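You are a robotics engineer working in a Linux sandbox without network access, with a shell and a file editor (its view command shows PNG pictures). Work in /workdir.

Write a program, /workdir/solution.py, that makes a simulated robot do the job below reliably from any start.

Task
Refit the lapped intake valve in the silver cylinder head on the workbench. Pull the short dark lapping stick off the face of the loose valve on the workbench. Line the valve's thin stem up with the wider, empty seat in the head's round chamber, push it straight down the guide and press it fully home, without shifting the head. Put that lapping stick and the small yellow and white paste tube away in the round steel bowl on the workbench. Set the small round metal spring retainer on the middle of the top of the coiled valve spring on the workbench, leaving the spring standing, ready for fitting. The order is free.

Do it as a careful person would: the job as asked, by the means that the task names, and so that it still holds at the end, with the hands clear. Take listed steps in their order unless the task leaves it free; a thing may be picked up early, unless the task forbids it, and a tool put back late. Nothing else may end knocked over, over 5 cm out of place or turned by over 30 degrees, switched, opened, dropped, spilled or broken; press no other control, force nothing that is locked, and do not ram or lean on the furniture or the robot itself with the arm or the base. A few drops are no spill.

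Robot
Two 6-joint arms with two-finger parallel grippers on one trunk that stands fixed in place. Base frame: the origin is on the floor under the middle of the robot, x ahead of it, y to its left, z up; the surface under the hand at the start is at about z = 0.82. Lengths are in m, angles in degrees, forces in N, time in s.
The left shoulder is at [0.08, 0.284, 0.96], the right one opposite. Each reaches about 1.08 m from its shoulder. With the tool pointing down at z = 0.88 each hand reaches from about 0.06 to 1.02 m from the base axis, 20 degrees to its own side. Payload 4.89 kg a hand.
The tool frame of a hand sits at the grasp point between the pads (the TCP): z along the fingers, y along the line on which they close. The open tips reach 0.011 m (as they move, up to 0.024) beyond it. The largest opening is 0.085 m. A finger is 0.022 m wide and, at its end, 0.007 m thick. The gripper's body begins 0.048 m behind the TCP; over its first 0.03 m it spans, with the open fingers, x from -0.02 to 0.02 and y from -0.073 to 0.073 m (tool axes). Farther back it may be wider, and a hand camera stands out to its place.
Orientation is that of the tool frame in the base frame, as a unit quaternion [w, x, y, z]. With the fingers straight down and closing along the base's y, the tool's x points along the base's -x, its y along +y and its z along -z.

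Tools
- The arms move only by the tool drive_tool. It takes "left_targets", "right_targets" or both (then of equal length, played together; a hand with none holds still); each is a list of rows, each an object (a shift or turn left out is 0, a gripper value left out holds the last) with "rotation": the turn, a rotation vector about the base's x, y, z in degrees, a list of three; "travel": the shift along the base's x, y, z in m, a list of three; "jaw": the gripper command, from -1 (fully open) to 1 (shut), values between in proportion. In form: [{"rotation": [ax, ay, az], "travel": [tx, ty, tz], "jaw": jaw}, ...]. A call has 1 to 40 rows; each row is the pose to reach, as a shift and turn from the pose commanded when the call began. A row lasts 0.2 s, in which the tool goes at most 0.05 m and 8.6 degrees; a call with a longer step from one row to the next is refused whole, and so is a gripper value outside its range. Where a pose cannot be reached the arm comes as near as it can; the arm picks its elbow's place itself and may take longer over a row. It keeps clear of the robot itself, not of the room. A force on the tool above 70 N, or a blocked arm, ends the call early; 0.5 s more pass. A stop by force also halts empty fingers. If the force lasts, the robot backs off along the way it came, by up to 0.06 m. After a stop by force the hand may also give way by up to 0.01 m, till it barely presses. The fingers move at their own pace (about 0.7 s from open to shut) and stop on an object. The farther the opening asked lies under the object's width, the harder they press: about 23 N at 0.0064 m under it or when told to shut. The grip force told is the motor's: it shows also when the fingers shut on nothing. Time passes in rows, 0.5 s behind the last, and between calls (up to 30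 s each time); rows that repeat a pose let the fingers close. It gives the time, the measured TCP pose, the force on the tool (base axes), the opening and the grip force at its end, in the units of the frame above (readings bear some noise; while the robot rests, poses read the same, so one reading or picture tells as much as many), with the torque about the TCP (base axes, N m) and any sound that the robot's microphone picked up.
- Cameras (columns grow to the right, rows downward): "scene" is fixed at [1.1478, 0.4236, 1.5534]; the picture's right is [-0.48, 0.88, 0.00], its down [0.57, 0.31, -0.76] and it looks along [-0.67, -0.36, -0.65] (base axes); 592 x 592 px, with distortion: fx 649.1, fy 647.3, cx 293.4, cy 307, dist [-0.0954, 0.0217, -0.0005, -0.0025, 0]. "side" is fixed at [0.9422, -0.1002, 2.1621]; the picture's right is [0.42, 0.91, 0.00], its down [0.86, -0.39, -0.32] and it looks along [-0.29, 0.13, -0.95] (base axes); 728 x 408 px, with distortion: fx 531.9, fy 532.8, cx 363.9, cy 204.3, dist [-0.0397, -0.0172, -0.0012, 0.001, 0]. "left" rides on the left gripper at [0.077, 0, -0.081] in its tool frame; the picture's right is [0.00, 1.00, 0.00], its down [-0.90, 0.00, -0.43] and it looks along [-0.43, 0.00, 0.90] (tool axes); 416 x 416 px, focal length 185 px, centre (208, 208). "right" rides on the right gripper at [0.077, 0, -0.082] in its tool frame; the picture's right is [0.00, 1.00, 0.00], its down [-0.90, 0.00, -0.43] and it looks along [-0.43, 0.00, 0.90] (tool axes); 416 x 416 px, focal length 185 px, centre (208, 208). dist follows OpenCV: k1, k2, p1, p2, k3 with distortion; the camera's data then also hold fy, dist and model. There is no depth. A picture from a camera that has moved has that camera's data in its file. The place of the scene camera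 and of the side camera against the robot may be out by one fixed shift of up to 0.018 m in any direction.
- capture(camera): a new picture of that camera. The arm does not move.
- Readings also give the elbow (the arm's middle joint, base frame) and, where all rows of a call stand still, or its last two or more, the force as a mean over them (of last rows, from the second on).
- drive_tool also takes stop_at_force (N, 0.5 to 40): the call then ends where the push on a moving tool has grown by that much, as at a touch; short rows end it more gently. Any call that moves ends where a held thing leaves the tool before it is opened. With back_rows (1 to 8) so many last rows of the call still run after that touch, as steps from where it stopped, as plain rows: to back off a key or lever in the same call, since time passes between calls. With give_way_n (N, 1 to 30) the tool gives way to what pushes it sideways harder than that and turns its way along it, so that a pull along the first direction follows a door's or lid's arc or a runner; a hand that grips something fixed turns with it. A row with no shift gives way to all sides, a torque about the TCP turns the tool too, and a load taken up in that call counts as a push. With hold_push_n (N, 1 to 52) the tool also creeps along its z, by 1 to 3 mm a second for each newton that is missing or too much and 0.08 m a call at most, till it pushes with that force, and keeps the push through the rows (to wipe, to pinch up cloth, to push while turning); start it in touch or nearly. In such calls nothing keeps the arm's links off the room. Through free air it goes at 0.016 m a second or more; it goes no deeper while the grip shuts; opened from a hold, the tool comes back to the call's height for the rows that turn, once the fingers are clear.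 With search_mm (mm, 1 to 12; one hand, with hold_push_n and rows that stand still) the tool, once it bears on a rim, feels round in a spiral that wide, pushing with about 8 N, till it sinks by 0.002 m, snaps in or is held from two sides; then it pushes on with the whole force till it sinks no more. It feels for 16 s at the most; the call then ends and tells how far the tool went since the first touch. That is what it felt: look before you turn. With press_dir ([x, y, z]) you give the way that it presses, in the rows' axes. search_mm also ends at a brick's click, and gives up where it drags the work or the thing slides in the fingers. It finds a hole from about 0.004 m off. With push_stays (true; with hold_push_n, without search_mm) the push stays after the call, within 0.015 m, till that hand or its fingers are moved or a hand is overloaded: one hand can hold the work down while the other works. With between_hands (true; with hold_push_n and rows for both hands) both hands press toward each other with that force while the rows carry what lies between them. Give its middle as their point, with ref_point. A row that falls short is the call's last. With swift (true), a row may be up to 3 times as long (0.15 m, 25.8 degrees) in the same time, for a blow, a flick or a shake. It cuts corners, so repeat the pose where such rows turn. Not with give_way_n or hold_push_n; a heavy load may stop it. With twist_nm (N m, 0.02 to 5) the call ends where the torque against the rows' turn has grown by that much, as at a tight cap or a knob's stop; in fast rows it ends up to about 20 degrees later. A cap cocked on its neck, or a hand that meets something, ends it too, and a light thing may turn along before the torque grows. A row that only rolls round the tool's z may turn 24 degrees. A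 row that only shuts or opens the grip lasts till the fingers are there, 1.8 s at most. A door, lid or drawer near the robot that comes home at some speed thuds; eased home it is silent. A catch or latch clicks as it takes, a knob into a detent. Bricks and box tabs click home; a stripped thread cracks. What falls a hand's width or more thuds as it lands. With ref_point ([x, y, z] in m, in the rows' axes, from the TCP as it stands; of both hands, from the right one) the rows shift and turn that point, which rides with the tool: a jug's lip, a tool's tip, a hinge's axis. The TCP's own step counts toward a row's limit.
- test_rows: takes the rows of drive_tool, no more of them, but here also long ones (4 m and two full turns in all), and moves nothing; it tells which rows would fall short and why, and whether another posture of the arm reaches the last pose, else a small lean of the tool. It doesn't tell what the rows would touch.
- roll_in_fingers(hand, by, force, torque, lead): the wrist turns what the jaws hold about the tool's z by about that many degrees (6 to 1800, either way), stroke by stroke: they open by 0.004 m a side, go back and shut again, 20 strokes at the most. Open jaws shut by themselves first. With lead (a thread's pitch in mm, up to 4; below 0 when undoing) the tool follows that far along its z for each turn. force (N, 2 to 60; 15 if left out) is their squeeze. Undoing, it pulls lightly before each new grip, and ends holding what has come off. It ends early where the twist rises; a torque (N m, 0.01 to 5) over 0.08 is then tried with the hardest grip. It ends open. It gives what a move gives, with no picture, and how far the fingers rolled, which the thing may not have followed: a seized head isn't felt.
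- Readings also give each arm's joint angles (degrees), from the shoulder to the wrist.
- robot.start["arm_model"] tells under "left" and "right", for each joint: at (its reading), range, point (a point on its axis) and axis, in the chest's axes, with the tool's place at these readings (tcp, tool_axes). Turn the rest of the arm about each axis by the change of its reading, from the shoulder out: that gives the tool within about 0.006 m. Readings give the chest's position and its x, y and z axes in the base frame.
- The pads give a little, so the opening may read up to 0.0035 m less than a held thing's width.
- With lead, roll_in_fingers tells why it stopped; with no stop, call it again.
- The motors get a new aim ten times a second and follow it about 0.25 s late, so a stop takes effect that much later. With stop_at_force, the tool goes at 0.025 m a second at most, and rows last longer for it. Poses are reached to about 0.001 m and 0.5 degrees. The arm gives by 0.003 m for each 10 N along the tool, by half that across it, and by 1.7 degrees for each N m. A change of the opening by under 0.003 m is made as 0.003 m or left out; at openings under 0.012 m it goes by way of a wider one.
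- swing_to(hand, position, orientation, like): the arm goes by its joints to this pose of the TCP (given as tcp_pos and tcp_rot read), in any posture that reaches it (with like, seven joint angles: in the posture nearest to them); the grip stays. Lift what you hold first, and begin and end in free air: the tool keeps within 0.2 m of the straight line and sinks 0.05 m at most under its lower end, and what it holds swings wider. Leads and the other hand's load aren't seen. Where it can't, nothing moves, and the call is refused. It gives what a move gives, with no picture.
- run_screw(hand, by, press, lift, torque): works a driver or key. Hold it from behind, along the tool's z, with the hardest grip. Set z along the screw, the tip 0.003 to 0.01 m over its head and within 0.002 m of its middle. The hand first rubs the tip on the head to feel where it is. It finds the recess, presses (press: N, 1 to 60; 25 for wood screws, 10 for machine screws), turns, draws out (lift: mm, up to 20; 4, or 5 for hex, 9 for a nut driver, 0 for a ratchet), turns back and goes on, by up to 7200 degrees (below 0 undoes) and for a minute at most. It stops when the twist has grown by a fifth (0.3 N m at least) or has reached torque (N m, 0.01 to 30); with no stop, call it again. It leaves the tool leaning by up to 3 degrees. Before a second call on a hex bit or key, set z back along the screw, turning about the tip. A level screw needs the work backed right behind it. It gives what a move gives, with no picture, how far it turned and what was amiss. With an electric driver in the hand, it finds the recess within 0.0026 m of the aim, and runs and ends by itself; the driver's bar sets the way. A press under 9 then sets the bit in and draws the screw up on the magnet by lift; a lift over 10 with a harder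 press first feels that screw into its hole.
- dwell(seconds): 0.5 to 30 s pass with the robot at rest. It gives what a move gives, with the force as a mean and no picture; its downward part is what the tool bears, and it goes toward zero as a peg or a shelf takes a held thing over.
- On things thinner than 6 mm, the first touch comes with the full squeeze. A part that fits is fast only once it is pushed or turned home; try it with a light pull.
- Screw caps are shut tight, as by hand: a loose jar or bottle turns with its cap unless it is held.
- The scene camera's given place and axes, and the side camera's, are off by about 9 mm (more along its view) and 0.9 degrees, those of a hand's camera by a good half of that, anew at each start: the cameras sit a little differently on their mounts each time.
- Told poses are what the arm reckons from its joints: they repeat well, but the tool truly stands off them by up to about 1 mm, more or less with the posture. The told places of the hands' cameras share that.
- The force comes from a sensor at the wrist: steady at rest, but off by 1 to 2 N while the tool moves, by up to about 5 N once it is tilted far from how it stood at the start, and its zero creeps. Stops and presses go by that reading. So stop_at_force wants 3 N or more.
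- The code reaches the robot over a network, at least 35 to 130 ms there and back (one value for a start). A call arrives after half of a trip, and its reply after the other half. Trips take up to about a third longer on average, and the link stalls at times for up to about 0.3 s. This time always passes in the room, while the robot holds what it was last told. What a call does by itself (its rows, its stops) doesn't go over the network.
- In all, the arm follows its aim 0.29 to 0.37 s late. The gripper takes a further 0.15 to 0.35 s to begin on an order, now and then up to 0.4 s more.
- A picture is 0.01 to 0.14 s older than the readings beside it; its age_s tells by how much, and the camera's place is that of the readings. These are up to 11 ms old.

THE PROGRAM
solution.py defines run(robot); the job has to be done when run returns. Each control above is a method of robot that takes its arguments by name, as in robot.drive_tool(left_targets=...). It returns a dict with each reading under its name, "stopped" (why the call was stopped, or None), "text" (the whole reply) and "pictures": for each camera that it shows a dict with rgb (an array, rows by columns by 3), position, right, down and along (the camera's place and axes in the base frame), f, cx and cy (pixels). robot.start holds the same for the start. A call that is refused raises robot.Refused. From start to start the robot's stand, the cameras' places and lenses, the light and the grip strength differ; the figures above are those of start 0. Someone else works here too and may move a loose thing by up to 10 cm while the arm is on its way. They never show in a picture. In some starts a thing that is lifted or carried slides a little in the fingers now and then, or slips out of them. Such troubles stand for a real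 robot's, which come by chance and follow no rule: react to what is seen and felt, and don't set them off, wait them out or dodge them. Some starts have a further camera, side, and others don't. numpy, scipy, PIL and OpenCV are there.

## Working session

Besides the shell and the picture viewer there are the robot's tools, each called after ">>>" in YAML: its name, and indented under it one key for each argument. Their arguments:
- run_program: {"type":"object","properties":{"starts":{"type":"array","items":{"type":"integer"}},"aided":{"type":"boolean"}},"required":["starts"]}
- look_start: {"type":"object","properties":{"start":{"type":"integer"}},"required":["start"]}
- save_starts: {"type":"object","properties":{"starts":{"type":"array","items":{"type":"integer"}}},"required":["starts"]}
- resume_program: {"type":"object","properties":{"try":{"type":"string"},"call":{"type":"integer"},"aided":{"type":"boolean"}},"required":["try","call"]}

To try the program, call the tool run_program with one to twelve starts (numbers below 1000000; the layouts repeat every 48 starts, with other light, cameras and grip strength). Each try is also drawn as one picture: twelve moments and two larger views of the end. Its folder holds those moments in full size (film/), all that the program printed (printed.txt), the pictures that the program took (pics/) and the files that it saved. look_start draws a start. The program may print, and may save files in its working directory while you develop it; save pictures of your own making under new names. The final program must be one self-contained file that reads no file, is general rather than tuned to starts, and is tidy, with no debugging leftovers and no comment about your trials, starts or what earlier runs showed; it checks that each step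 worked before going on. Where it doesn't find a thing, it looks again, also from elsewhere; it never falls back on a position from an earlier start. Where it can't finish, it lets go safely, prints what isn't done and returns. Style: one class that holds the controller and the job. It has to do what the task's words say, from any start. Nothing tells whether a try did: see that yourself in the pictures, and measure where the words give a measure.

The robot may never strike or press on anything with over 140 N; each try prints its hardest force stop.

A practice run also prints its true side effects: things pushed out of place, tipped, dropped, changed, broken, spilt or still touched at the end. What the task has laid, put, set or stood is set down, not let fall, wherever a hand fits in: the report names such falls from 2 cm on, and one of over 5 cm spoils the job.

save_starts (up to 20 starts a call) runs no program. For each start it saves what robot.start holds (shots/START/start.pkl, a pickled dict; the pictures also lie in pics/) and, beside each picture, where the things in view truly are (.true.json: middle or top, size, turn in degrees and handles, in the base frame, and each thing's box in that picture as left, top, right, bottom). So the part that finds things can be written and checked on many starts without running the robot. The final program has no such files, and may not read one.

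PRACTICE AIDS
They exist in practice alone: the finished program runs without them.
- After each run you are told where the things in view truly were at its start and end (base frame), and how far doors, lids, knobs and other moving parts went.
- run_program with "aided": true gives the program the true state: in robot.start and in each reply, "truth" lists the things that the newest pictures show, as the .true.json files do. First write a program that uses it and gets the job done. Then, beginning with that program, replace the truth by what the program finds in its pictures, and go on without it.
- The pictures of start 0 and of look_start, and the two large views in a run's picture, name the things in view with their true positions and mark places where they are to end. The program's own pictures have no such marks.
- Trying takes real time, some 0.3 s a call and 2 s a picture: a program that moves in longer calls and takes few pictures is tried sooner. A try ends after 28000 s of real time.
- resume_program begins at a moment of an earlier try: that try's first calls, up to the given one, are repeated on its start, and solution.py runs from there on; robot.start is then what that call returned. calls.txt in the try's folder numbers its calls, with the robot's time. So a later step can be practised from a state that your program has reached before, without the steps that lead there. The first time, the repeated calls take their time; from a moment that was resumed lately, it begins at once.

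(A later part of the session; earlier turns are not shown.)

```bash
cd /workdir; sed -n 1,430p dev/job.py
```

```text
# ---------------------------------------------------------------- the robot at work

class ValveRefit:
    """The controller and the job. What goes wrong raises RuntimeError, and the step is tried anew."""

    def __init__(self, robot):
        self.robot, self.state = robot, robot.start
        self.arms, self.chest = robot.start['arm_model'], np.array(robot.start['chest position'])
        self.wood, self.mounts = {}, {}
        self.cells = level_grid(MAP_MIDDLE, MAP_HALF, MAP_CELL, TABLE)
        self.clutter = np.full(self.cells.shape[:2], 0.5)
        self.view, self.earlier_views = None, {}
        self.places, self.sightings, self.doubted = {}, {}, {}
        self.loads, self.grips, self.tried = {}, {}, []
        self.stuck_together = True

    # ------------------------------------------------------------ arms

    def tool(self, hand):
        turned = Rotation.from_quat(np.roll(self.state[hand + '_tcp_rot'], -1))
        return pose_of(self.state[hand + '_tcp_pos'], turned.as_matrix())

    def width(self, hand):
        return self.state[hand + '_width']

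    def holder(self, name):
        return next((hand for hand, load in self.loads.items() if load == name), None)

    def carried(self, hand):
        return self.tool(hand) @ self.grips[hand]

    def call(self, control, **arguments):
        """Work a control, make sure that both hands still have their loads, and tell why it stopped."""
        try:
            self.state = getattr(self.robot, control)(**arguments)
        except self.robot.Refused as refusal:
            raise RuntimeError(f'a move was refused: {refusal}') from refusal
        if 'pop' in self.state['text']:
            self.note_parting()
        stopped = self.state['stopped'] or ''
        for hand, name in self.loads.items():
            if self.width(hand) < 2.5 * MM or f'({hand} hand): the held thing left' in stopped:
                self.places[self.loads.pop(hand)] = self.carried(hand)
                raise RuntimeError(f'the {name} slipped out of the {hand} hand')
        return stopped

    def note_parting(self):
        self.stuck_together = False
        self.loads = {hand: 'valve' if name == 'valve and stick' else name for hand, name in self.loads.items()}

    def joints_for(self, hand, pose, joints, spare):
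        """Joint angles near the given ones that reach a pose with some degrees to spare; else None."""
        arm, joints = self.arms[hand], np.array(joints, float)
        for _ in range(12):
            link, axes, pivots = pose_of(self.chest), [], []
            for i in JOINTS:
                axis, pivot = np.array(arm['axis'][i]), pose_of(arm['point'][i])
                axes.append(link[:3, :3] @ axis)
                pivots.append(at(link @ pivot))
                link = link @ pivot @ spin(axis, joints[i] - arm['at'][i]) @ inverse(pivot)
            tool = link @ pose_of(arm['tcp'], np.transpose(arm['tool_axes']))
            error = np.r_[at(pose) - at(tool), 0.3 * turn_between(tool, pose)]
            if np.linalg.norm(error) < 0.5 * MM:
                low, high = np.array(arm['range'])[JOINTS].T
                margin = min(*(joints[JOINTS] - low) / (1, 1, 5, 1, 1, 1), *high - joints[JOINTS])
                return joints if margin > spare and np.min(pivots[:-1], 0)[2] > TABLE + 0.08 else None
            slopes = np.c_[np.cross(axes, at(tool) - np.array(pivots)), 0.3 * np.array(axes)]
            step = np.linalg.solve(slopes @ slopes.T + 1e-5 * np.eye(6), slopes @ error)
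            joints[JOINTS] += step.clip(-0.4, 0.4) / DEG
        return None

    def can_follow(self, hand, poses, spare=0.5):
        joints = self.state[hand + '_joint angles']
        return (all((joints := self.joints_for(hand, pose, joints, 0.5)) is not None for pose in poses)
                and self.joints_for(hand, poses[-1], joints, spare) is not None)

    def route(self, hand, goal, pace=0.04, spare=0.5):
        """A pose for each row on the straight way to a goal, turning whichever way the wrist can."""
        start = self.tool(hand)
        (yaw, lean), (last_yaw, last_lean) = yaw_and_lean(start), yaw_and_lean(goal)
        way, short = at(goal) - at(start), (last_yaw - yaw + np.pi) % (2 * np.pi) - np.pi
        for sweep in (short, short - np.copysign(2 * np.pi, short)):
            count = int(max(np.linalg.norm(way) / pace, np.linalg.norm([sweep, *(last_lean - lean)]) / (7 * DEG))) + 1
            poses = [upright(at(start) + way * t, yaw + sweep * t, lean + (last_lean - lean) * t)
                     for t in np.arange(1, count + 1) / count]
            if self.can_follow(hand, poses, spare):
                return poses
        return None

    def reaches(self, hand, pose):
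        return self.route(hand, pose, spare=4) is not None

    def follow(self, hand, poses, opening=None, guard=None):
        """Drive through poses. With a guard, in N, stop at a touch and tell whether there was one."""
        if poses is None:
            raise RuntimeError(f'a place is out of the {hand} hand\'s reach')
        jaw = {} if opening is None else {'jaw': 1 - 2 * float(opening) / FULL_OPENING}
        options = {'stop_at_force': guard} if guard else {}
        start = self.tool(hand)
        for first in range(0, len(poses), 22):
            part = poses[first:first + 22]
            rows = [{'travel': (at(pose) - at(start)).tolist(), 'rotation': (turn_between(start, pose) / DEG).tolist(),
                     **jaw} for pose in part]
            if stopped := self.call('drive_tool', **{hand + '_targets': rows}, **options):
                if 'row 1 ' in stopped and 'the held thing left' in stopped:
                    return self.follow(hand, poses[first:], opening, guard)
                if guard:
                    return True
                raise RuntimeError(stopped)
            start = part[-1]
        if np.linalg.norm(at(start) - at(self.tool(hand))) > 0.008:
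            raise RuntimeError(f'the {hand} hand fell short of its goal')
        return False

    def move(self, hand, goal, opening=None, pace=0.025, guard=None):
        return self.follow(hand, self.route(hand, goal, pace), opening, guard)

    def rise(self, hand, height):
        self.move(hand, shift(z=height) @ self.tool(hand), pace=0.015)

    def back_off(self, hand, distance):
        self.move(hand, self.tool(hand) @ shift(z=-distance))

    def set_jaws(self, hand, opening):
        self.call('drive_tool', **{hand + '_targets': [{'jaw': 1 - 2 * float(opening) / FULL_OPENING}]})
        return self.width(hand)

    # ------------------------------------------------------------ keeping clear of things

    def note_clutter(self, view):
        """Mark on the map where a view shows something other than bare wood."""
        pixels = project(view, self.cells)
        light, grey, yellow = tones(sample(blur(view['image'], 1.5), pixels))
        near = np.linalg.norm(self.cells[..., :2] - at(view['pose'])[:2], axis=2) < 0.22
        seen = near & (light > 0.4) & (sample(view['free'], pixels) > 0.99)
        foreign = (np.abs(grey) > 0.13) | (np.abs(yellow) > 0.14)
        self.clutter += 0.25 * seen * (foreign - self.clutter)

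    def relief(self, assumed=LOW):
        """The height of what stands on each cell of the map, with an assumed one for unknown things."""
        unknown, known = np.uint8(self.clutter > 0.55), np.zeros_like(self.clutter)
        for name in self.places.keys() & {'bowl', *BULKS}:
            x, y = moved(inverse(self.places[name]), self.cells).transpose(2, 0, 1)[:2] / MM
            if name == 'bowl':
                outside = np.hypot(x, y) - 77
                height = np.interp(np.hypot(x, y), (47, 69), (0, 60))
            else:
                *box, height = BULKS[name]
                outside = np.max([box[0] - x, x - box[1], box[2] - y, y - box[3]], 0)
            unknown[outside < 15] = 0
            known = np.maximum(known, (outside < 4) * height * MM)
        unknown = cv2.dilate(cv2.erode(unknown, np.ones((5, 5))), np.ones((7, 7)))
        return np.maximum(known, unknown * assumed)

    def depths(self):
        """How far each cell of the map lies inside the ground plan of things; below 0 where it is free."""
        taken = np.uint8(self.relief() > 0)
        inside, outside = (cv2.distanceTransform(mask, cv2.DIST_L2, 5) for mask in (taken, 1 - taken))
        return (inside - outside) * MAP_CELL

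    def cells_under(self, points):
        index = np.round((points - self.cells[0, 0])[..., :2] / MAP_CELL).astype(int).clip(0, len(self.cells) - 1)
        return index[..., 0], index[..., 1]

    def gaps(self, hand, poses, opening=None, floor=-1.0, assumed=LOW):
        """How far the hand and its load are above things in each pose; the bare bench counts as floor."""
        points = hand_points(self.width(hand) if opening is None else opening)
        if hand in self.loads:
            outline = np.array(OUTLINES[self.loads[hand]][0])
            rims = [outline[:, :3] + outline[:, 6:7] * np.cross(outline[:, 3:6], side) for side in (Y, -Y, Z, -Z)]
            points = np.vstack([points, moved(self.grips[hand], np.vstack(rims))])
        points = np.array([moved(pose, points) for pose in poses])
        heights = self.relief(assumed)[self.cells_under(points)]
        return (points[..., 2] - TABLE - np.where(heights > 0, heights, floor)).min(1)

    def leeways(self, poses, opening):
        """The room that an empty hand has on its way into each pose, where things may overhang a little."""
        points = np.vstack([hand_points(opening) - back * Z for back in np.arange(5) * 0.015])
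        points = np.array([moved(pose, points) for pose in poses])
        cells, z = self.cells_under(points), points[..., 2] - TABLE
        beside = 0.4 * (0.05 - z).clip(0) - self.depths()[cells]
        return np.maximum(beside, np.where(beside < 0, z - self.relief()[cells], 0)).min(1)

    def best(self, hand, poses, room):
        """The index of the first pose within reach that has enough room or, if none has, of the roomiest."""
        for index in np.argsort(-np.round(room, 3).clip(max=4 * MM), kind='stable'):
            if self.reaches(hand, poses[index]):
                return index
        raise RuntimeError(f'a place is out of the {hand} hand\'s reach')

    def choose(self, hand, poses, opening=None, assumed=LOW):
        return poses[self.best(hand, poses, self.gaps(hand, poses, opening, assumed=assumed))]

    def overhung(self, point):
        """Whether the bowl or the head stands close by a point on the bench."""
        near = np.linalg.norm(self.cells[..., :2] - point[:2], axis=2) < 0.015
        return self.relief()[near].max(initial=0) > 0.055

    def open_ground(self, near, room):
        """The nearest point on the bench with this much room round it."""
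        points = self.cells[self.depths() < -room]
        return points[np.linalg.norm(points - near, axis=1).argmin()]

    def free_spots(self, near):
        """Points on the bench that both hands reach: the roomy ones first, and of those the nearest."""
        points, room = self.cells[::4, ::4].reshape(-1, 3), -self.depths()[::4, ::4].ravel()
        cost = np.linalg.norm(points - near, axis=1) - 5 * room.clip(max=0.11)
        for name, place in ({name: poses[0] for name, poses in self.sightings.items() if poses} | self.places).items():
            edges = moved(place, np.array(OUTLINES[name][0])[:, :3])
            cost += np.linalg.norm(points[:, None] - edges, axis=2).min(1) < 0.075
        shared = (np.abs(points[:, 0] - 0.5) < 0.11) & (np.abs(points[:, 1]) < 0.3)
        return points[shared][np.argsort(cost[shared])]

    def way_out(self, point, ways):
        """Of several level directions, the one that leads from a point to open ground, and not too far off."""
        paths = point + ways[:, None] * np.linspace(0, 0.1, 11)[:, None]
        depths, remote = self.depths()[self.cells_under(paths)], np.linalg.norm(paths[..., :2], axis=2) - 0.82
        return ways[(depths + 5 * (depths + 0.015).clip(0) + remote.clip(0)).sum(1).argmin()]

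    def crossing(self, hand, goal):
        """Poses that lead clear of things from above the hand to above a goal.

        A load goes slowly and low, and rather round tall things than over them. An empty hand goes
        high over unknown things if it can. A hand that cannot cross leaning crosses upright.
        """
        loaded, start = hand in self.loads, self.tool(hand)
        if direct := self.route(hand, goal, 0.015 if loaded else 0.04):
            aside = np.outer(np.sin(np.linspace(0, np.pi, len(direct) + 1)), np.cross(Z, at(goal) - at(start)))
            ways = [start, *direct], [upright(at(pose), yaw_and_lean(pose)[0]) for pose in [start, *direct]]
            for assumed, way in itertools.product([LOW] if loaded else [TALL, LOW], ways):
                plans = []
                for bulge in (0, 0.15, -0.15, 0.3, -0.3, 0.45, -0.45) if list(self.loads) == [hand] else (0,):
                    poses = np.array(way)
                    poses[:, :3, 3] += aside * bulge
                    gaps = self.gaps(hand, poses, floor=0.01, assumed=assumed)
                    height = np.max(poses[:, 2, 3] - gaps) + (0.015 if loaded else 0.03)
                    poses[:, 2, 3] = poses[:, 2, 3].clip(height)
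                    plans.append((height + 0.05 * abs(bulge), poses))
                for _, poses in sorted(plans, key=lambda plan: plan[0]):
                    if self.can_follow(hand, poses):
                        return poses
        raise RuntimeError(f'a place is out of the {hand} hand\'s reach')

    def travel(self, hand, goal, opening=None):
        """Go up, across and down."""
        poses = self.crossing(hand, goal)
        if not np.allclose(poses[0], self.tool(hand), atol=MM):
            self.move(hand, poses[0], pace=0.015 if hand in self.loads else 0.03)
        self.follow(hand, poses[1:], opening)
        if not np.allclose(poses[-1], goal, atol=MM):
            wary = hand in self.loads or self.gaps(hand, [goal], assumed=TALL)[0] < 0
            if self.move(hand, goal, pace=0.005 if wary else 0.015, guard=4 if wary else None):
                raise RuntimeError(f'something is in the {hand} hand\'s way')

    def park(self, hand):
        home = upright((0.4, 0.5 * SIDES[hand], TABLE + 0.33))
        if hand not in self.loads and apart(self.tool(hand), home) > 0.02:
            self.travel(hand, home)

    # ------------------------------------------------------------ finding things

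    def picture(self, hand):
        self.call('dwell', seconds=0.5)
        return self.robot.capture(camera=hand)['pictures'][hand]

    def look(self, hand):
        view = make_view(self.picture(hand), self.width(hand), self.wood[hand])
        self.view = remounted(view, self.mounts[hand])
        return self.view

    def look_down(self, hand, point, height):
        """A view from above a point, or from as near as can be, with the TCP at this height over the bench."""
        self.park('right' if hand == 'left' else 'left')
        eye = np.array([*point[:2], TABLE + height - CAMERA[2]])
        outward = unit((point - self.arms[hand]['point'][0]) * (1, 1, 0))
        poses = [upright(eye - outward * short, yaw, np.cross(outward, Z) * lean * DEG) @ shift(*-CAMERA)
                 for short in (0, 0.05, 0.1, 0.2) for lean in (0, 15, 30) for yaw in YAWS]
        poses = [pose for pose in poses if abs(pose[2, 0]) < 0.15]
        self.travel(hand, self.choose(hand, poses, assumed=TALL if height < 0.15 else LOW))
        self.note_clutter(self.look(hand))
        return self.view

    def calibrate(self, hand):
        """Learn the colour of the bench, and how the hand's camera sits on its mount."""
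        pictures = []
        for x, y, yaw in ((0.45, 0.25, 100), (0.45, 0.25, 0), (0.45, 0.25, -100), (0.52, 0.22, 0)):
            self.move(hand, upright((x, y * SIDES[hand], TABLE + 0.16), yaw * DEG), FULL_OPENING, pace=0.04)
            pictures.append(self.picture(hand))
        self.wood[hand] = np.median([picture['rgb'][20:200, 100:316] for picture in pictures], axis=(0, 1, 2))
        views = [make_view(picture, FULL_OPENING, self.wood[hand]) for picture in pictures]
        self.mounts[hand] = find_mount(views, (0.43, 0.25 * SIDES[hand]))

    def sweep(self, near):
        """Views that cover the bench, the nearest first. Tall things may stand at its far side."""
        points = [np.array([x, y, TABLE]) for x in (0.36, 0.55, 0.74) for y in (0.33, 0.08, -0.08, -0.33)]
        for point in sorted(points, key=lambda p: (p[1] * near[1] < 0, np.linalg.norm(p - near))):
            hand = 'left' if point[1] > 0 else 'right'
            if hand not in self.loads and not (self.loads and abs(point[1]) < 0.2):
                yield self.look_down(hand, point, 0.17 if point[0] < 0.7 else 0.24)

    def hand_for(self, place, favourite):
        """The favourite hand, unless it is empty and the other is free and much nearer to a place."""
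        def distance(hand):
            return apart(place, pose_of(self.arms[hand]['point'][0])) - 0.3 * (hand == favourite)

        return favourite if self.loads else min(SIDES, key=distance)

    def guesses(self, name, favourite):
        """Where a thing may be: where it was, round about there, and wherever the bench shows its like."""
        last = self.places.get(name)
        yield from self.sightings.pop(name, [])
        if last is not None:
            yield last
            yield from likely(name, spot_all(self.look_down(self.hand_for(last, favourite), at(last), 0.22), name))
        for view in self.sweep(self.cells.mean((0, 1)) if last is None else at(last)):
            yield from likely(name, spot_all(view, name))

    def keep_view(self, name):
        self.earlier_views[name] = dict(self.view, pose=inverse(self.places[name]) @ self.view['pose'], edges=None)

    def changes_in(self, name, z):
        """Look at the head or the bowl, and give what has changed at height z since a view of it was kept."""
        self.find(name, 'right')
        earlier = self.earlier_views[name]
        return changes(self.view, dict(earlier, pose=self.places[name] @ earlier['pose']), z)

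    def fallen_on_head(self, name):
        """Tell whether a thing that was lost over the head lies on it, and if so note where."""
        head, last = self.places.get('head'), self.places.get(name)
        if name not in GRASPS or last is None or head is None or last[2, 3] < head[2, 3] or apart(last, head) > 0.15:
            return False
        place, score = spot_on_head(self.changes_in('head', head[2, 3]), name, self.places['head'])
        if score > 0.5:
            self.places[name] = place
        return score > 0.5

    def inspect(self, hand, name, place, surface=TABLE):
        """The exact pose of a thing that is near this place, seen from above; else None.

        The camera stands aside where something may overhang the thing. A long thing may lie propped up.
        """
        height, sure = LOOKS[name]
        for _ in range(4):
            middle = eye = middle_of(name, place)
            if name in GRASPS and surface == TABLE and self.overhung(middle):
                eye = self.open_ground(middle, 0.06)
            view = self.look_down(hand, eye, height * MM + surface - TABLE)
            place, score = next(iter(spot(view, name, middle, 0.07, surface)), (None, 0))
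            if score < LIKELY * sure:
                return None
            if np.linalg.norm((middle_of(name, place) - middle)[:2]) < 0.012:
                if score <= sure and name in GRASPS and RESTS[name][1] is not None:
                    propped, score = refit(view, name, place, (2, 2, 4, 8, 8, 2))
                    place = shift(z=max(propped[2, 3] - place[2, 3], 0) / 2) @ place
                return place if score > sure else None
        return None

    def find(self, name, favourite):
        """Note where a thing is, and tell which hand has seen it from close by."""
        for guess in self.guesses(name, favourite):
            hand = self.hand_for(guess, favourite)
            if (place := self.inspect(hand, name, guess)) is not None:
                self.places[name] = place
                if name in ('head', 'bowl') and name not in self.earlier_views:
                    self.keep_view(name)
                return hand
        raise RuntimeError(f'the {name} was not found')

    def known(self, name):
        if name not in self.places:
            self.find(name, next(iter(self.loads), 'right'))
        return self.places[name]

    def still_there(self, hand, name, leeway):
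        """The pose of a thing that the hand is about to meet, seen past the fingers; None if it seems to have moved.

        A place that was doubted, and where the thing has then been found again, is trusted.
        """
        place = self.places[name]
        pose, score = refit(between_fingers(self.look(hand)), name, place, (3, 3, 0, 0, 0, 2))
        if score > LIKELY * LOOKS[name][1] and apart(pose, place) < leeway:
            return pose
        doubted, self.doubted[name] = self.doubted.get(name, place), place
        return place if doubted is not place and apart(doubted, place) < 0.002 else None

    # ------------------------------------------------------------ taking and putting

    def grip(self, hand, name, place, least, most):
        """Shut the fingers on a thing, which they centre, and note how it sits in them."""
        opening = self.width(hand)
        if not least < self.set_jaws(hand, 0) < most:
            self.set_jaws(hand, opening)
            raise RuntimeError(f'the {hand} hand missed the {name}')
        grip = inverse(self.tool(hand)) @ place
        self.loads[hand], self.grips[hand] = name, shift(y=-middle_of(name, grip)[1]) @ grip
        self.places.pop(name, None)

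    def release(self, hand, widen):
        self.places[self.loads.pop(hand)] = self.carried(hand)
        self.set_jaws(hand, self.width(hand) + widen)

    def grasps(self, name):
        """Tool poses for taking a thing properly, the plainest first, all with the finger tips off its support."""
        along, above, opening = np.multiply(GRASPS[name][:3], MM)
        place, slope = self.places[name], RESTS[name][1]
        lowest = place[2, 3] - RESTS[name][0] * MM + (2 if slope else 0.5) * MM
        poses = []
        for pitch, yaw in itertools.product(PITCHES, YAWS + np.pi if slope is None else (0, np.pi)):
            pose = place @ shift(along) @ spin(Z, yaw / DEG) @ spin(Y, pitch) @ shift(z=above) @ spin(X, 180)
            excess = max(lowest - moved(pose, hand_points(opening))[:, 2].min(), 0) / -pose[2, 2]
            if excess <= max(finger_reach(opening) - above - 2.5 * MM, 0):
                poses.append(pose @ shift(z=-excess))
        return poses

    def pinches(self, name, surface):
        """Ways to get hold of a thing anyhow, as pairs of a tool pose and a width.

        It is pinched across or end to end or, with a width of 0, pressed on with shut fingers.
        """
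        place, outline = self.places[name], np.array(OUTLINES[name][0])
        along, breadth = outline[:, 0], 2 * (np.abs(outline[:, 1]) + outline[:, 6])
        middle, length = (along.min() + along.max()) / 2, np.ptp(along)
        holds = [(x, yaw, breadth[np.abs(along - x) < 0.012].max())
                 for x in middle + np.multiply((0, 0.2, -0.2, 0.45, -0.45), length)
                 for yaw in (YAWS if RESTS[name][1] is None else (np.pi, 0))]
        if surface == TABLE:
            presses = [(x, yaw + quarter, 0) for x, yaw, _ in holds for quarter in (0, np.pi / 2)]
            holds += presses + [(middle, yaw * DEG, length) for yaw in (90, -90) if 0 < length < FULL_OPENING - 0.012]
```

```bash
cd /workdir; sed -n 431,860p dev/job.py
```

```text
        for pitch, (x, yaw, width) in itertools.product(PITCHES, holds):
            point = moved(place, x * X)
            pose = (upright(point, np.arctan2(place[1, 0], place[0, 0]) + yaw) @ spin(Y, pitch)
                    @ shift(0.007 * pitch / 45, 0, -finger_reach(width)))
            lowest = min(hand_points(width), key=lambda corner: moved(pose, corner)[2])
            if lowest[2] > 0 and point[2] > surface + RESTS[name][0] * MM / 2:
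                yield shift(z=max(surface + MM, point[2] - 0.012) - moved(pose, lowest)[2]) @ pose, width

    def take(self, hand, name, grasp):
        opening, least, most = np.multiply(GRASPS[name][2:], MM)
        place = self.places[name]
        self.travel(hand, grasp @ shift(z=-0.04), opening)
        if self.still_there(hand, name, 0.008) is None:
            raise RuntimeError(f'the {name} has been moved')
        if self.move(hand, grasp, pace=0.004, guard=4):
            if self.tool(hand)[2, 3] > grasp[2, 3] + 0.006:
                self.tried.append(grasp)
                raise RuntimeError(f'the {hand} hand cannot get at the {name}')
            self.back_off(hand, MM)
        if RESTS[name][1]:
            place = pose_along(at(place), place[:3, 0], -grasp[:3, 2])
        self.grip(hand, name, place, least, most)

    def untried(self, pose):
        return not any(apart(pose, other) < 0.006 and np.linalg.norm(turn_between(pose, other)) < 10 * DEG
                       for other in self.tried)

    def fetch_out(self, hand, name, surface=TABLE):
        """Draw a thing that lies awkwardly into the open. If it was pinched, lay it on a free part of the bench."""
        place = self.places[name]
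        if not (pinches := [pinch for pinch in self.pinches(name, surface) if self.untried(pinch[0])]):
            raise RuntimeError(f'there is no way to get at the {name}')
        poses, widths = zip(*pinches)
        openings = np.add(widths, np.sign(widths) * 0.014).clip(max=FULL_OPENING)
        room = np.zeros(len(poses))
        for opening in set(openings):
            room[openings == opening] = self.leeways(np.array(poses)[openings == opening], opening)
        index = self.best(hand, poses, room)
        pinch, opening = poses[index], openings[index]
        self.tried.append(pinch)
        befores = [pinch @ shift(z=-back) for back in (0.04, 0.06, 0.08, 0.1, 0.13)]
        before = self.choose(hand, befores, opening)
        self.travel(hand, before, opening)
        touched = self.move(hand, pinch, pace=0.003, guard=3)
        try:
            if self.tool(hand)[2, 3] > pinch[2, 3] + (0.008 if opening else 0.022):
                raise RuntimeError(f'the {hand} hand cannot get at the {name}')
            if opening:
                self.back_off(hand, MM * touched)
                self.grip(hand, name, place, 0.003, opening)
        except RuntimeError:
            self.move(hand, before, pace=0.01)
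            raise
        would_roll = not opening and RESTS[name][1]
        ways = turn(np.outer((0, np.pi) if would_roll else YAWS, Z)) @ unit(place[:3, 0] * (1, 1, 0))
        way = self.way_out(middle_of(name, place), ways)
        if opening:
            if surface == TABLE:
                self.move(hand, shift(*0.04 * way + 0.004 * Z) @ self.tool(hand), pace=0.004, guard=5)
            self.lay_aside(hand)
        else:
            self.rise(hand, -1.5 * MM)
            self.move(hand, shift(*0.06 * way) @ self.tool(hand), pace=0.004, guard=12)
            self.places[name] = shift(*0.06 * way) @ place
            self.back_off(hand, 0.04)

    def pick_up(self, name, favourite):
        """Find a thing and take it properly, and tell with which hand."""
        opening = GRASPS[name][2] * MM
        for _ in range(3):
            if self.fallen_on_head(name):
                self.fetch_out('right', name, self.places['head'][2, 3])
            hand = self.find(name, favourite)
            poses = self.grasps(name)
            if all(map(self.untried, poses)) and any(self.reaches(hand, pose) for pose in poses):
                grasp = self.choose(hand, poses, opening)
                if self.gaps(hand, [grasp], opening)[0] > 0:
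                    self.take(hand, name, grasp)
                    return hand
            self.fetch_out(hand, name)
        raise RuntimeError(f'the {name} cannot be got clear of other things')

    def set_down(self, hand, pose, leeway):
        """Lower a load toward a tool pose until it rests, no higher than leeway above it, and let go."""
        rests = (self.move(hand, shift(z=0.008) @ pose, pace=0.004, guard=3)
                 or self.move(hand, shift(z=-0.006) @ pose, pace=0.001, guard=3))
        if not rests or self.tool(hand)[2, 3] > pose[2, 3] + leeway:
            self.rise(hand, 0.02)
            raise RuntimeError(f'the {self.loads[hand]} does not come to rest where it should')
        self.release(hand, 0.006)
        self.rise(hand, 0.03)

    def lay_aside(self, hand, near=None):
        """Lay a load on a free part of the bench."""
        height, slope = RESTS[self.loads[hand]]
        point = self.free_spots(at(self.tool(hand)) if near is None else near)[0] + height * MM * Z
        rest = spin(Y, -(slope or 0)) @ inverse(self.grips[hand])
        poses = [pose_of(point, turn(Z * yaw)) @ rest for yaw in YAWS + np.pi]
        if poses[0][2, 2] > -0.5:
            poses = [upright(point + 0.055 * Z, yaw) @ spin(Y, 50) for yaw in YAWS]
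        pose = self.choose(hand, poses)
        self.travel(hand, shift(z=0.03) @ pose)
        self.move(hand, shift(z=-0.03) @ pose, pace=0.003, guard=3)
        self.release(hand, 0.008)
        self.back_off(hand, 0.04)

    # ------------------------------------------------------------ tube and stick

    def in_bowl(self, name):
        """Tell whether a thing has come into the bowl, by how many square mm of its floor show new edges."""
        view = self.changes_in('bowl', BOWL_FLOOR)
        floor = level_grid(at(self.places['bowl']), 0.05, MM, BOWL_FLOOR)
        edges = np.linalg.norm(sample(view['edges'][0], 2 * project(view, floor) + 0.5), axis=2)
        if arrived := edges[np.linalg.norm(floor - floor.mean((0, 1)), axis=2) < 0.05].sum() > 400:
            self.keep_view('bowl')
            del self.places[name]
        return arrived

    def lay_in_bowl(self, hand, name):
        """Set the tube or the stick down on its own side of the bowl's floor."""
        for _ in range(3):
            middle, (height, slope) = at(self.known('bowl')) * (1, 1, 0), RESTS[name]
            berth = (pose_along(middle, middle - self.arms[hand]['point'][0], Z)
                     @ shift(0, -0.021 if name == 'stick' else 0.01, BOWL_FLOOR + height * MM))
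            rest = spin(Y, -slope) @ shift(*-middle_of(name, np.eye(4))) @ inverse(self.grips[hand])
            poses = [berth @ spin(Y, -lean) @ spin(Z, yaw) @ rest for lean in range(0, 35, 4) for yaw in (180, 0)]
            pose = self.choose(hand, [pose for pose in poses if self.reaches(hand, shift(z=0.075) @ pose)] or poses)
            self.travel(hand, shift(z=0.075) @ pose)
            if self.still_there(hand, 'bowl', 0.008) is not None:
                self.set_down(hand, pose, 0.03)
                return
            self.find('bowl', hand)
        raise RuntimeError('the bowl does not stay in its place')

    def put_away(self, name):
        if name in self.places and apart(self.places[name], self.known('bowl')) < 0.12 and self.in_bowl(name):
            return
        self.lay_in_bowl(self.holder(name) or self.pick_up(name, 'right'), name)
        if not self.in_bowl(name):
            raise RuntimeError(f'the {name} is not seen in the bowl')

    # ------------------------------------------------------------ the valve

    def hold_by_stem(self, name):
        """Get the valve into the left hand with its tip toward the camera, if need be by way of the bench."""
        for _ in range(3):
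            if self.holder(name) is None:
                self.pick_up(name, 'left')
            if self.holder(name) == 'left' and self.grips['left'][0, 0] > 0.98:
                return
            self.lay_aside(self.holder(name))
        raise RuntimeError('the left hand cannot get a good hold of the valve')

    def meeting(self, near):
        """Poses of the valve at which both hands, leaning apart, have room: for the pull and the hand-over."""
        for point, yaw in itertools.product(self.free_spots(near)[:40], (155, 170, 140)):
            pull = pose_of(point + 0.033 * Z, turn(Z * yaw * DEG)) @ spin(X, 45)
            hand_over = shift(z=0.025) @ pull @ spin(Z, -90)
            needs = {'left': [pull @ ON_STEM, hand_over @ ON_STEM],
                     'right': [pull @ ON_STICK, pull @ shift(-0.05) @ ON_STICK]
                     + [hand_over @ ON_RIM @ spin(Z, roll) for roll in (0, 60, -60, -90)]}
            if all(self.gaps(hand, poses, 0.04).min() > 0.01 and all(self.reaches(hand, pose) for pose in poses)
                   for hand, poses in needs.items()):
                return pull, hand_over
        raise RuntimeError('there is no room for both hands')

    def approach(self, hand, pose, opening):
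        """Come to a pose near the other hand, from its own side and along the fingers."""
        self.park(hand)
        self.travel(hand, pose @ shift(z=-0.08), opening)
        self.move(hand, pose)

    def valve_in_left_hand(self, sights, spread):
        """The valve's pose as the views show it. If they don't, it is laid down, to be taken afresh."""
        pose, score = fit(sights, self.carried('left'), spread)
        if score < 0.4:
            self.park('right')
            self.lay_aside('left')
            raise RuntimeError('the valve has shifted in the left hand')
        self.grips['left'] = inverse(self.tool('left')) @ pose
        return pose

    def pull_stick_off(self, name):
        if not self.stuck_together:
            return
        self.hold_by_stem(name)
        pull = self.meeting(at(self.carried('left')))[0]
        self.travel('left', pull @ inverse(self.grips['left']))
        self.approach('right', pull @ ON_STICK @ shift(z=-0.035), 0.025)
        valve = self.valve_in_left_hand([(between_fingers(self.look('right')), VALVE + SHAFT)], (4, 0, 3, 0, 6, 0))
        if self.move('right', valve @ ON_STICK, pace=0.005, guard=8):
            raise RuntimeError('the right hand cannot get at the stick')
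        self.grip('right', 'stick', valve @ spin(X, -90), 0.006, 0.013)
        try:
            self.move('right', valve @ shift(-0.05) @ ON_STICK, pace=0.005)
        except RuntimeError:
            if self.stuck_together and self.loads == {'right': 'stick'}:
                self.loads['right'] = name
            raise
        self.note_parting()
        self.move('right', upright(at(valve @ shift(-0.09)) + 0.03 * Z, yaw_and_lean(valve @ ON_STEM)[0]), pace=0.015)

    def hand_over(self):
        """Pass the valve from the left hand to the right, which takes it by the rim."""
        self.hold_by_stem('valve')
        place = self.meeting(at(self.carried('left')))[1]
        self.park('right')
        self.travel('left', place @ inverse(self.grips['left']))
        sights = [(between_fingers(self.look('left')), STEM_END)]
        before = place @ ON_RIM @ shift(z=-0.042)
        self.approach('right', before @ spin(Z, -60), 0.04)
        sights.append((between_fingers(self.look('right')), FACE))
        self.move('right', before)
        sights.append((between_fingers(self.look('right')), FACE))
        valve = self.valve_in_left_hand(sights, (3, 1, 3, 0, 5, 1))
        if self.move('right', valve @ ON_RIM, pace=0.005, guard=8):
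            raise RuntimeError('the right hand cannot get at the valve')
        self.grip('right', 'valve', valve, 0.021, 0.027)
        del self.loads['left']
        self.set_jaws('left', 0.03)
        self.back_off('left', 0.04)

    def measure_stem(self):
        """Find where the stem is in the right hand, by rolling it in front of the left camera.

        Each view gives its offset to one side; what the views have in common is the camera's own error.
        """
        start, sides, offsets, depths = self.tool('right'), [], [], []
        for roll in (0, 60, -90):
            self.move('right', start @ spin(Z, roll))
            view, tool, valve = self.look('left'), self.tool('right'), self.carried('right')
            facing = pose_along(at(valve), valve[:3, 0], at(view['pose']) - at(valve))
            pose, score = fit([(view, STEM)], facing, (3, 2, 0, 0, 0, 4))
            if score < 0.35:
                raise RuntimeError('the stem is not seen in the right hand')
            side, ends = tool[:3, :3].T @ facing[:3, 1], moved(inverse(tool) @ pose, [(0, 0, 0), TIP])
            sides.append([*side[:2], 1])
            offsets.append(ends[:, :2] @ side[:2])
            depths.append(ends[:, 2])
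        face, tip = np.c_[np.linalg.solve(sides, offsets)[:2].T, np.median(depths, 0)]
        self.grips['right'] = pose_along(face, tip - face, X)
        self.back_off('left', 0.05)
        self.park('left')

    def with_tip_at(self, point):
        """The pose of the right hand in which the valve hangs straight down with its tip at a point."""
        return pose_along(point, -Z, -X) @ shift(*-TIP) @ inverse(self.grips['right'])

    def feel_for_guide(self, mouth):
        """Dab at the floor of the port, each time where the guide is now likeliest, until the tip sinks in."""
        cells = level_grid(mouth, 5 * MM, 0.2 * MM, mouth[2])
        belief = np.exp(-np.linalg.norm(cells - mouth, axis=2) / (0.7 * MM))
        for _ in range(20):
            aim = cells[np.unravel_index(blur(belief, 3).argmax(), belief.shape)]
            self.move('right', self.with_tip_at(aim + 5 * MM * Z), pace=0.01)
            self.move('right', self.with_tip_at(aim - 7 * MM * Z), pace=0.001, guard=4)
            tip = moved(self.carried('right'), TIP)
            if tip[2] < mouth[2] - 4 * MM:
                return True
            belief *= 1 - 0.95 * np.exp(-(np.linalg.norm((cells - tip)[..., :2], axis=2) / MM) ** 4)
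            self.rise('right', 3 * MM)
        return False

    def insert(self):
        """Push the stem straight down the guide until the fingers meet the deck, and let the valve go."""
        for _ in range(3):
            guide = at(self.known('head'))
            self.travel('right', self.with_tip_at(guide + 0.015 * Z))
            if (head := self.still_there('right', 'head', 0.003)) is not None:
                break
            self.find('head', 'right')
        else:
            raise RuntimeError('the head does not stay in its place')
        guide = (guide + at(head)) / 2
        if self.feel_for_guide(guide - GUIDE_DEPTH * Z):
            depth = self.carried('right')[2, 3] - guide[2] - 0.002
            self.move('right', shift(z=-depth) @ self.tool('right'), pace=0.002, guard=8)
        if self.carried('right')[2, 3] > guide[2] + 0.012:
            self.move('right', self.with_tip_at(guide + 0.015 * Z), pace=0.01)
            raise RuntimeError('the stem does not go down the guide')
        self.rise('right', MM)
        self.release('right', 0.01)
        self.rise('right', 0.02)

    def seated(self):
        self.find('head', 'right')
        return fit([(self.view, SEATED)], self.places['head'], (0.5, 0.5, 0, 0, 0, 0))[1] > 0.6

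    def press_home(self):
        """Press on the valve's face with shut fingers, and tell whether it is down on its seat."""
        home = self.places['head'] @ shift(z=finger_reach(0) - SEAT_DEPTH)
        home = self.choose('right', [home @ spin(Y, 180), home @ spin(X, 180)], 0)
        self.travel('right', shift(z=0.03) @ home, 0)
        self.set_jaws('right', 0)
        pressed = self.move('right', shift(z=-0.012) @ home, pace=0.002, guard=18)
        height = self.tool('right')[2, 3] - home[2, 3]
        self.rise('right', 0.035)
        return pressed and height < 0.002

    def fit_valve(self, name):
        if self.holder(name) or not self.seated():
            if self.holder(name) == 'right' and self.grips['right'][2, 0] > 0.8:
                place = self.meeting(at(self.carried('right')))[1]
                self.travel('right', place @ ON_RIM)
                self.approach('left', place @ ON_STEM @ shift(z=-0.04), 0.03)
            else:
                self.hand_over()
            self.measure_stem()
            self.insert()
        if not (self.press_home() and self.seated()):
            raise RuntimeError('the valve is not home')

    # ------------------------------------------------------------ the retainer

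    def retainer_on_spring(self, hand):
        """The retainer's pose if it lies on the spring; else None."""
        spring = self.known('spring')
        place = self.inspect(hand, 'retainer', spring, spring[2, 3])
        return place if place is not None and apart(place, spring) < 0.01 else None

    def turn_over(self, hand):
        """Tip the retainer onto its flange: take it with the hand leaning one way and let go leaning the other."""
        self.lay_aside(hand, np.array([0.3, 0.1 * SIDES[hand], TABLE]))
        hand = self.find('retainer', hand)
        place, corner = self.places['retainer'], shift(0.011, 0, finger_reach(0.02))
        over = spin(Y, 72) @ shift(0.011, 0, -finger_reach(0.02))
        end = self.choose(hand, [upright(at(place), yaw * DEG) @ over for yaw in (90, -90, 60, -60, 30, -30)], 0.03)
        start = shift(z=-MM) @ end @ inverse(over) @ spin(Y, -46) @ inverse(corner)
        self.travel(hand, shift(z=0.03) @ start, 0.034)
        if self.move(hand, start, pace=0.002, guard=3):
            self.rise(hand, MM)
        self.grip(hand, 'retainer', place, 0.016, 0.023)
        self.travel(hand, shift(z=0.015) @ end)
        self.move(hand, end, pace=0.002, guard=3)
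        self.release(hand, 0.014)
        self.rise(hand, 0.04)

    def set_retainer(self, name):
        hand = self.holder(name) or 'left'
        for _ in range(6):
            if hand not in self.loads:
                if (place := self.retainer_on_spring(hand)) is None:
                    self.find('spring', hand)
                    hand = self.pick_up(name, hand)
                elif apart(place, self.places['spring']) < 1.5 * MM:
                    return
                else:
                    self.places[name] = place
                    self.take(hand, name, self.choose(hand, self.grasps(name)))
            if self.width(hand) > 0.016:
                self.turn_over(hand)
                continue
            top = at(self.places['spring']) + RESTS[name][0] * MM * Z
            pose = self.choose(hand, [pose_of(top, turn(Z * yaw)) @ inverse(self.grips[hand]) for yaw in YAWS])
            self.travel(hand, shift(z=0.018) @ pose @ shift(-0.025))
            if self.still_there(hand, 'spring', 0.003) is None:
                self.find('spring', hand)
            else:
                self.move(hand, shift(z=0.016) @ pose, pace=0.015)
                self.set_down(hand, pose, 0.008)
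        raise RuntimeError('the retainer is not on the middle of the spring')

    # ------------------------------------------------------------ the whole job

    def get_ready(self):
        """Set up the cameras, look the bench over and find what the hands must keep clear of."""
        for hand in SIDES:
            self.calibrate(hand)
            self.park(hand)
        sightings = {name: [] for name in OUTLINES if name not in PARTED}
        for view in self.sweep(np.array([0.36, -0.33, TABLE])):
            for name in sightings:
                sightings[name] += spot_all(view, name)
        self.sightings = {name: likely(name, sightings[name]) for name in sightings}
        for name, hand in (('head', 'right'), ('bowl', 'right'), ('spring', 'left')):
            self.attempt(self.find, name, hand)

    def clear_hands(self, keep=()):
        """Lay down all loads but those to keep, and take the empty hands out of the way."""
        for hand in SIDES:
            if hand not in self.loads and self.tool(hand)[2, 3] < TABLE + 0.15:
                self.attempt(self.back_off, hand, 0.04)
            self.park(hand)
        for hand, name in list(self.loads.items()):
            if name not in keep:
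                self.lay_aside(hand)
                self.park(hand)

    def attempt(self, action, *arguments):
        try:
            action(*arguments)
        except (RuntimeError, ValueError, LookupError) as trouble:
            print(f'Trouble: {trouble}.')
            return False
        return True

    def run(self):
        """Work through the steps, that of a thing in hand first. After one that stalls, the hands start empty."""
        steps = {'tube': (self.put_away, 'the paste tube is not in the bowl'),
                 'valve and stick': (self.pull_stick_off, 'the stick is not off the valve'),
                 'stick': (self.put_away, 'the stick is not in the bowl'),
                 'valve': (self.fit_valve, 'the valve is not home in the head'),
                 'retainer': (self.set_retainer, 'the retainer is not on the spring')}
        tries = dict.fromkeys(steps, TRIES if any(self.attempt(self.get_ready) for _ in range(2)) else 0)
        while due := [name for name in steps if tries[name] and not (self.stuck_together and name in PARTED)]:
            name = min(due, key=lambda name: self.holder(name) is None)
            tries[name] -= 1
            began = self.state['t']
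            if self.attempt(steps[name][0], name):
                del steps[name]
            else:
                stalled = self.state['t'] == began
                self.attempt(self.clear_hands, [name for name in due if tries[name] and not stalled])
        any(self.attempt(self.clear_hands) for _ in range(3))
        print('Not done: ' + '; '.join(text for _, text in steps.values()) + '.' if steps else 'All is done.')


def run(robot):
    ValveRefit(robot).run()
```

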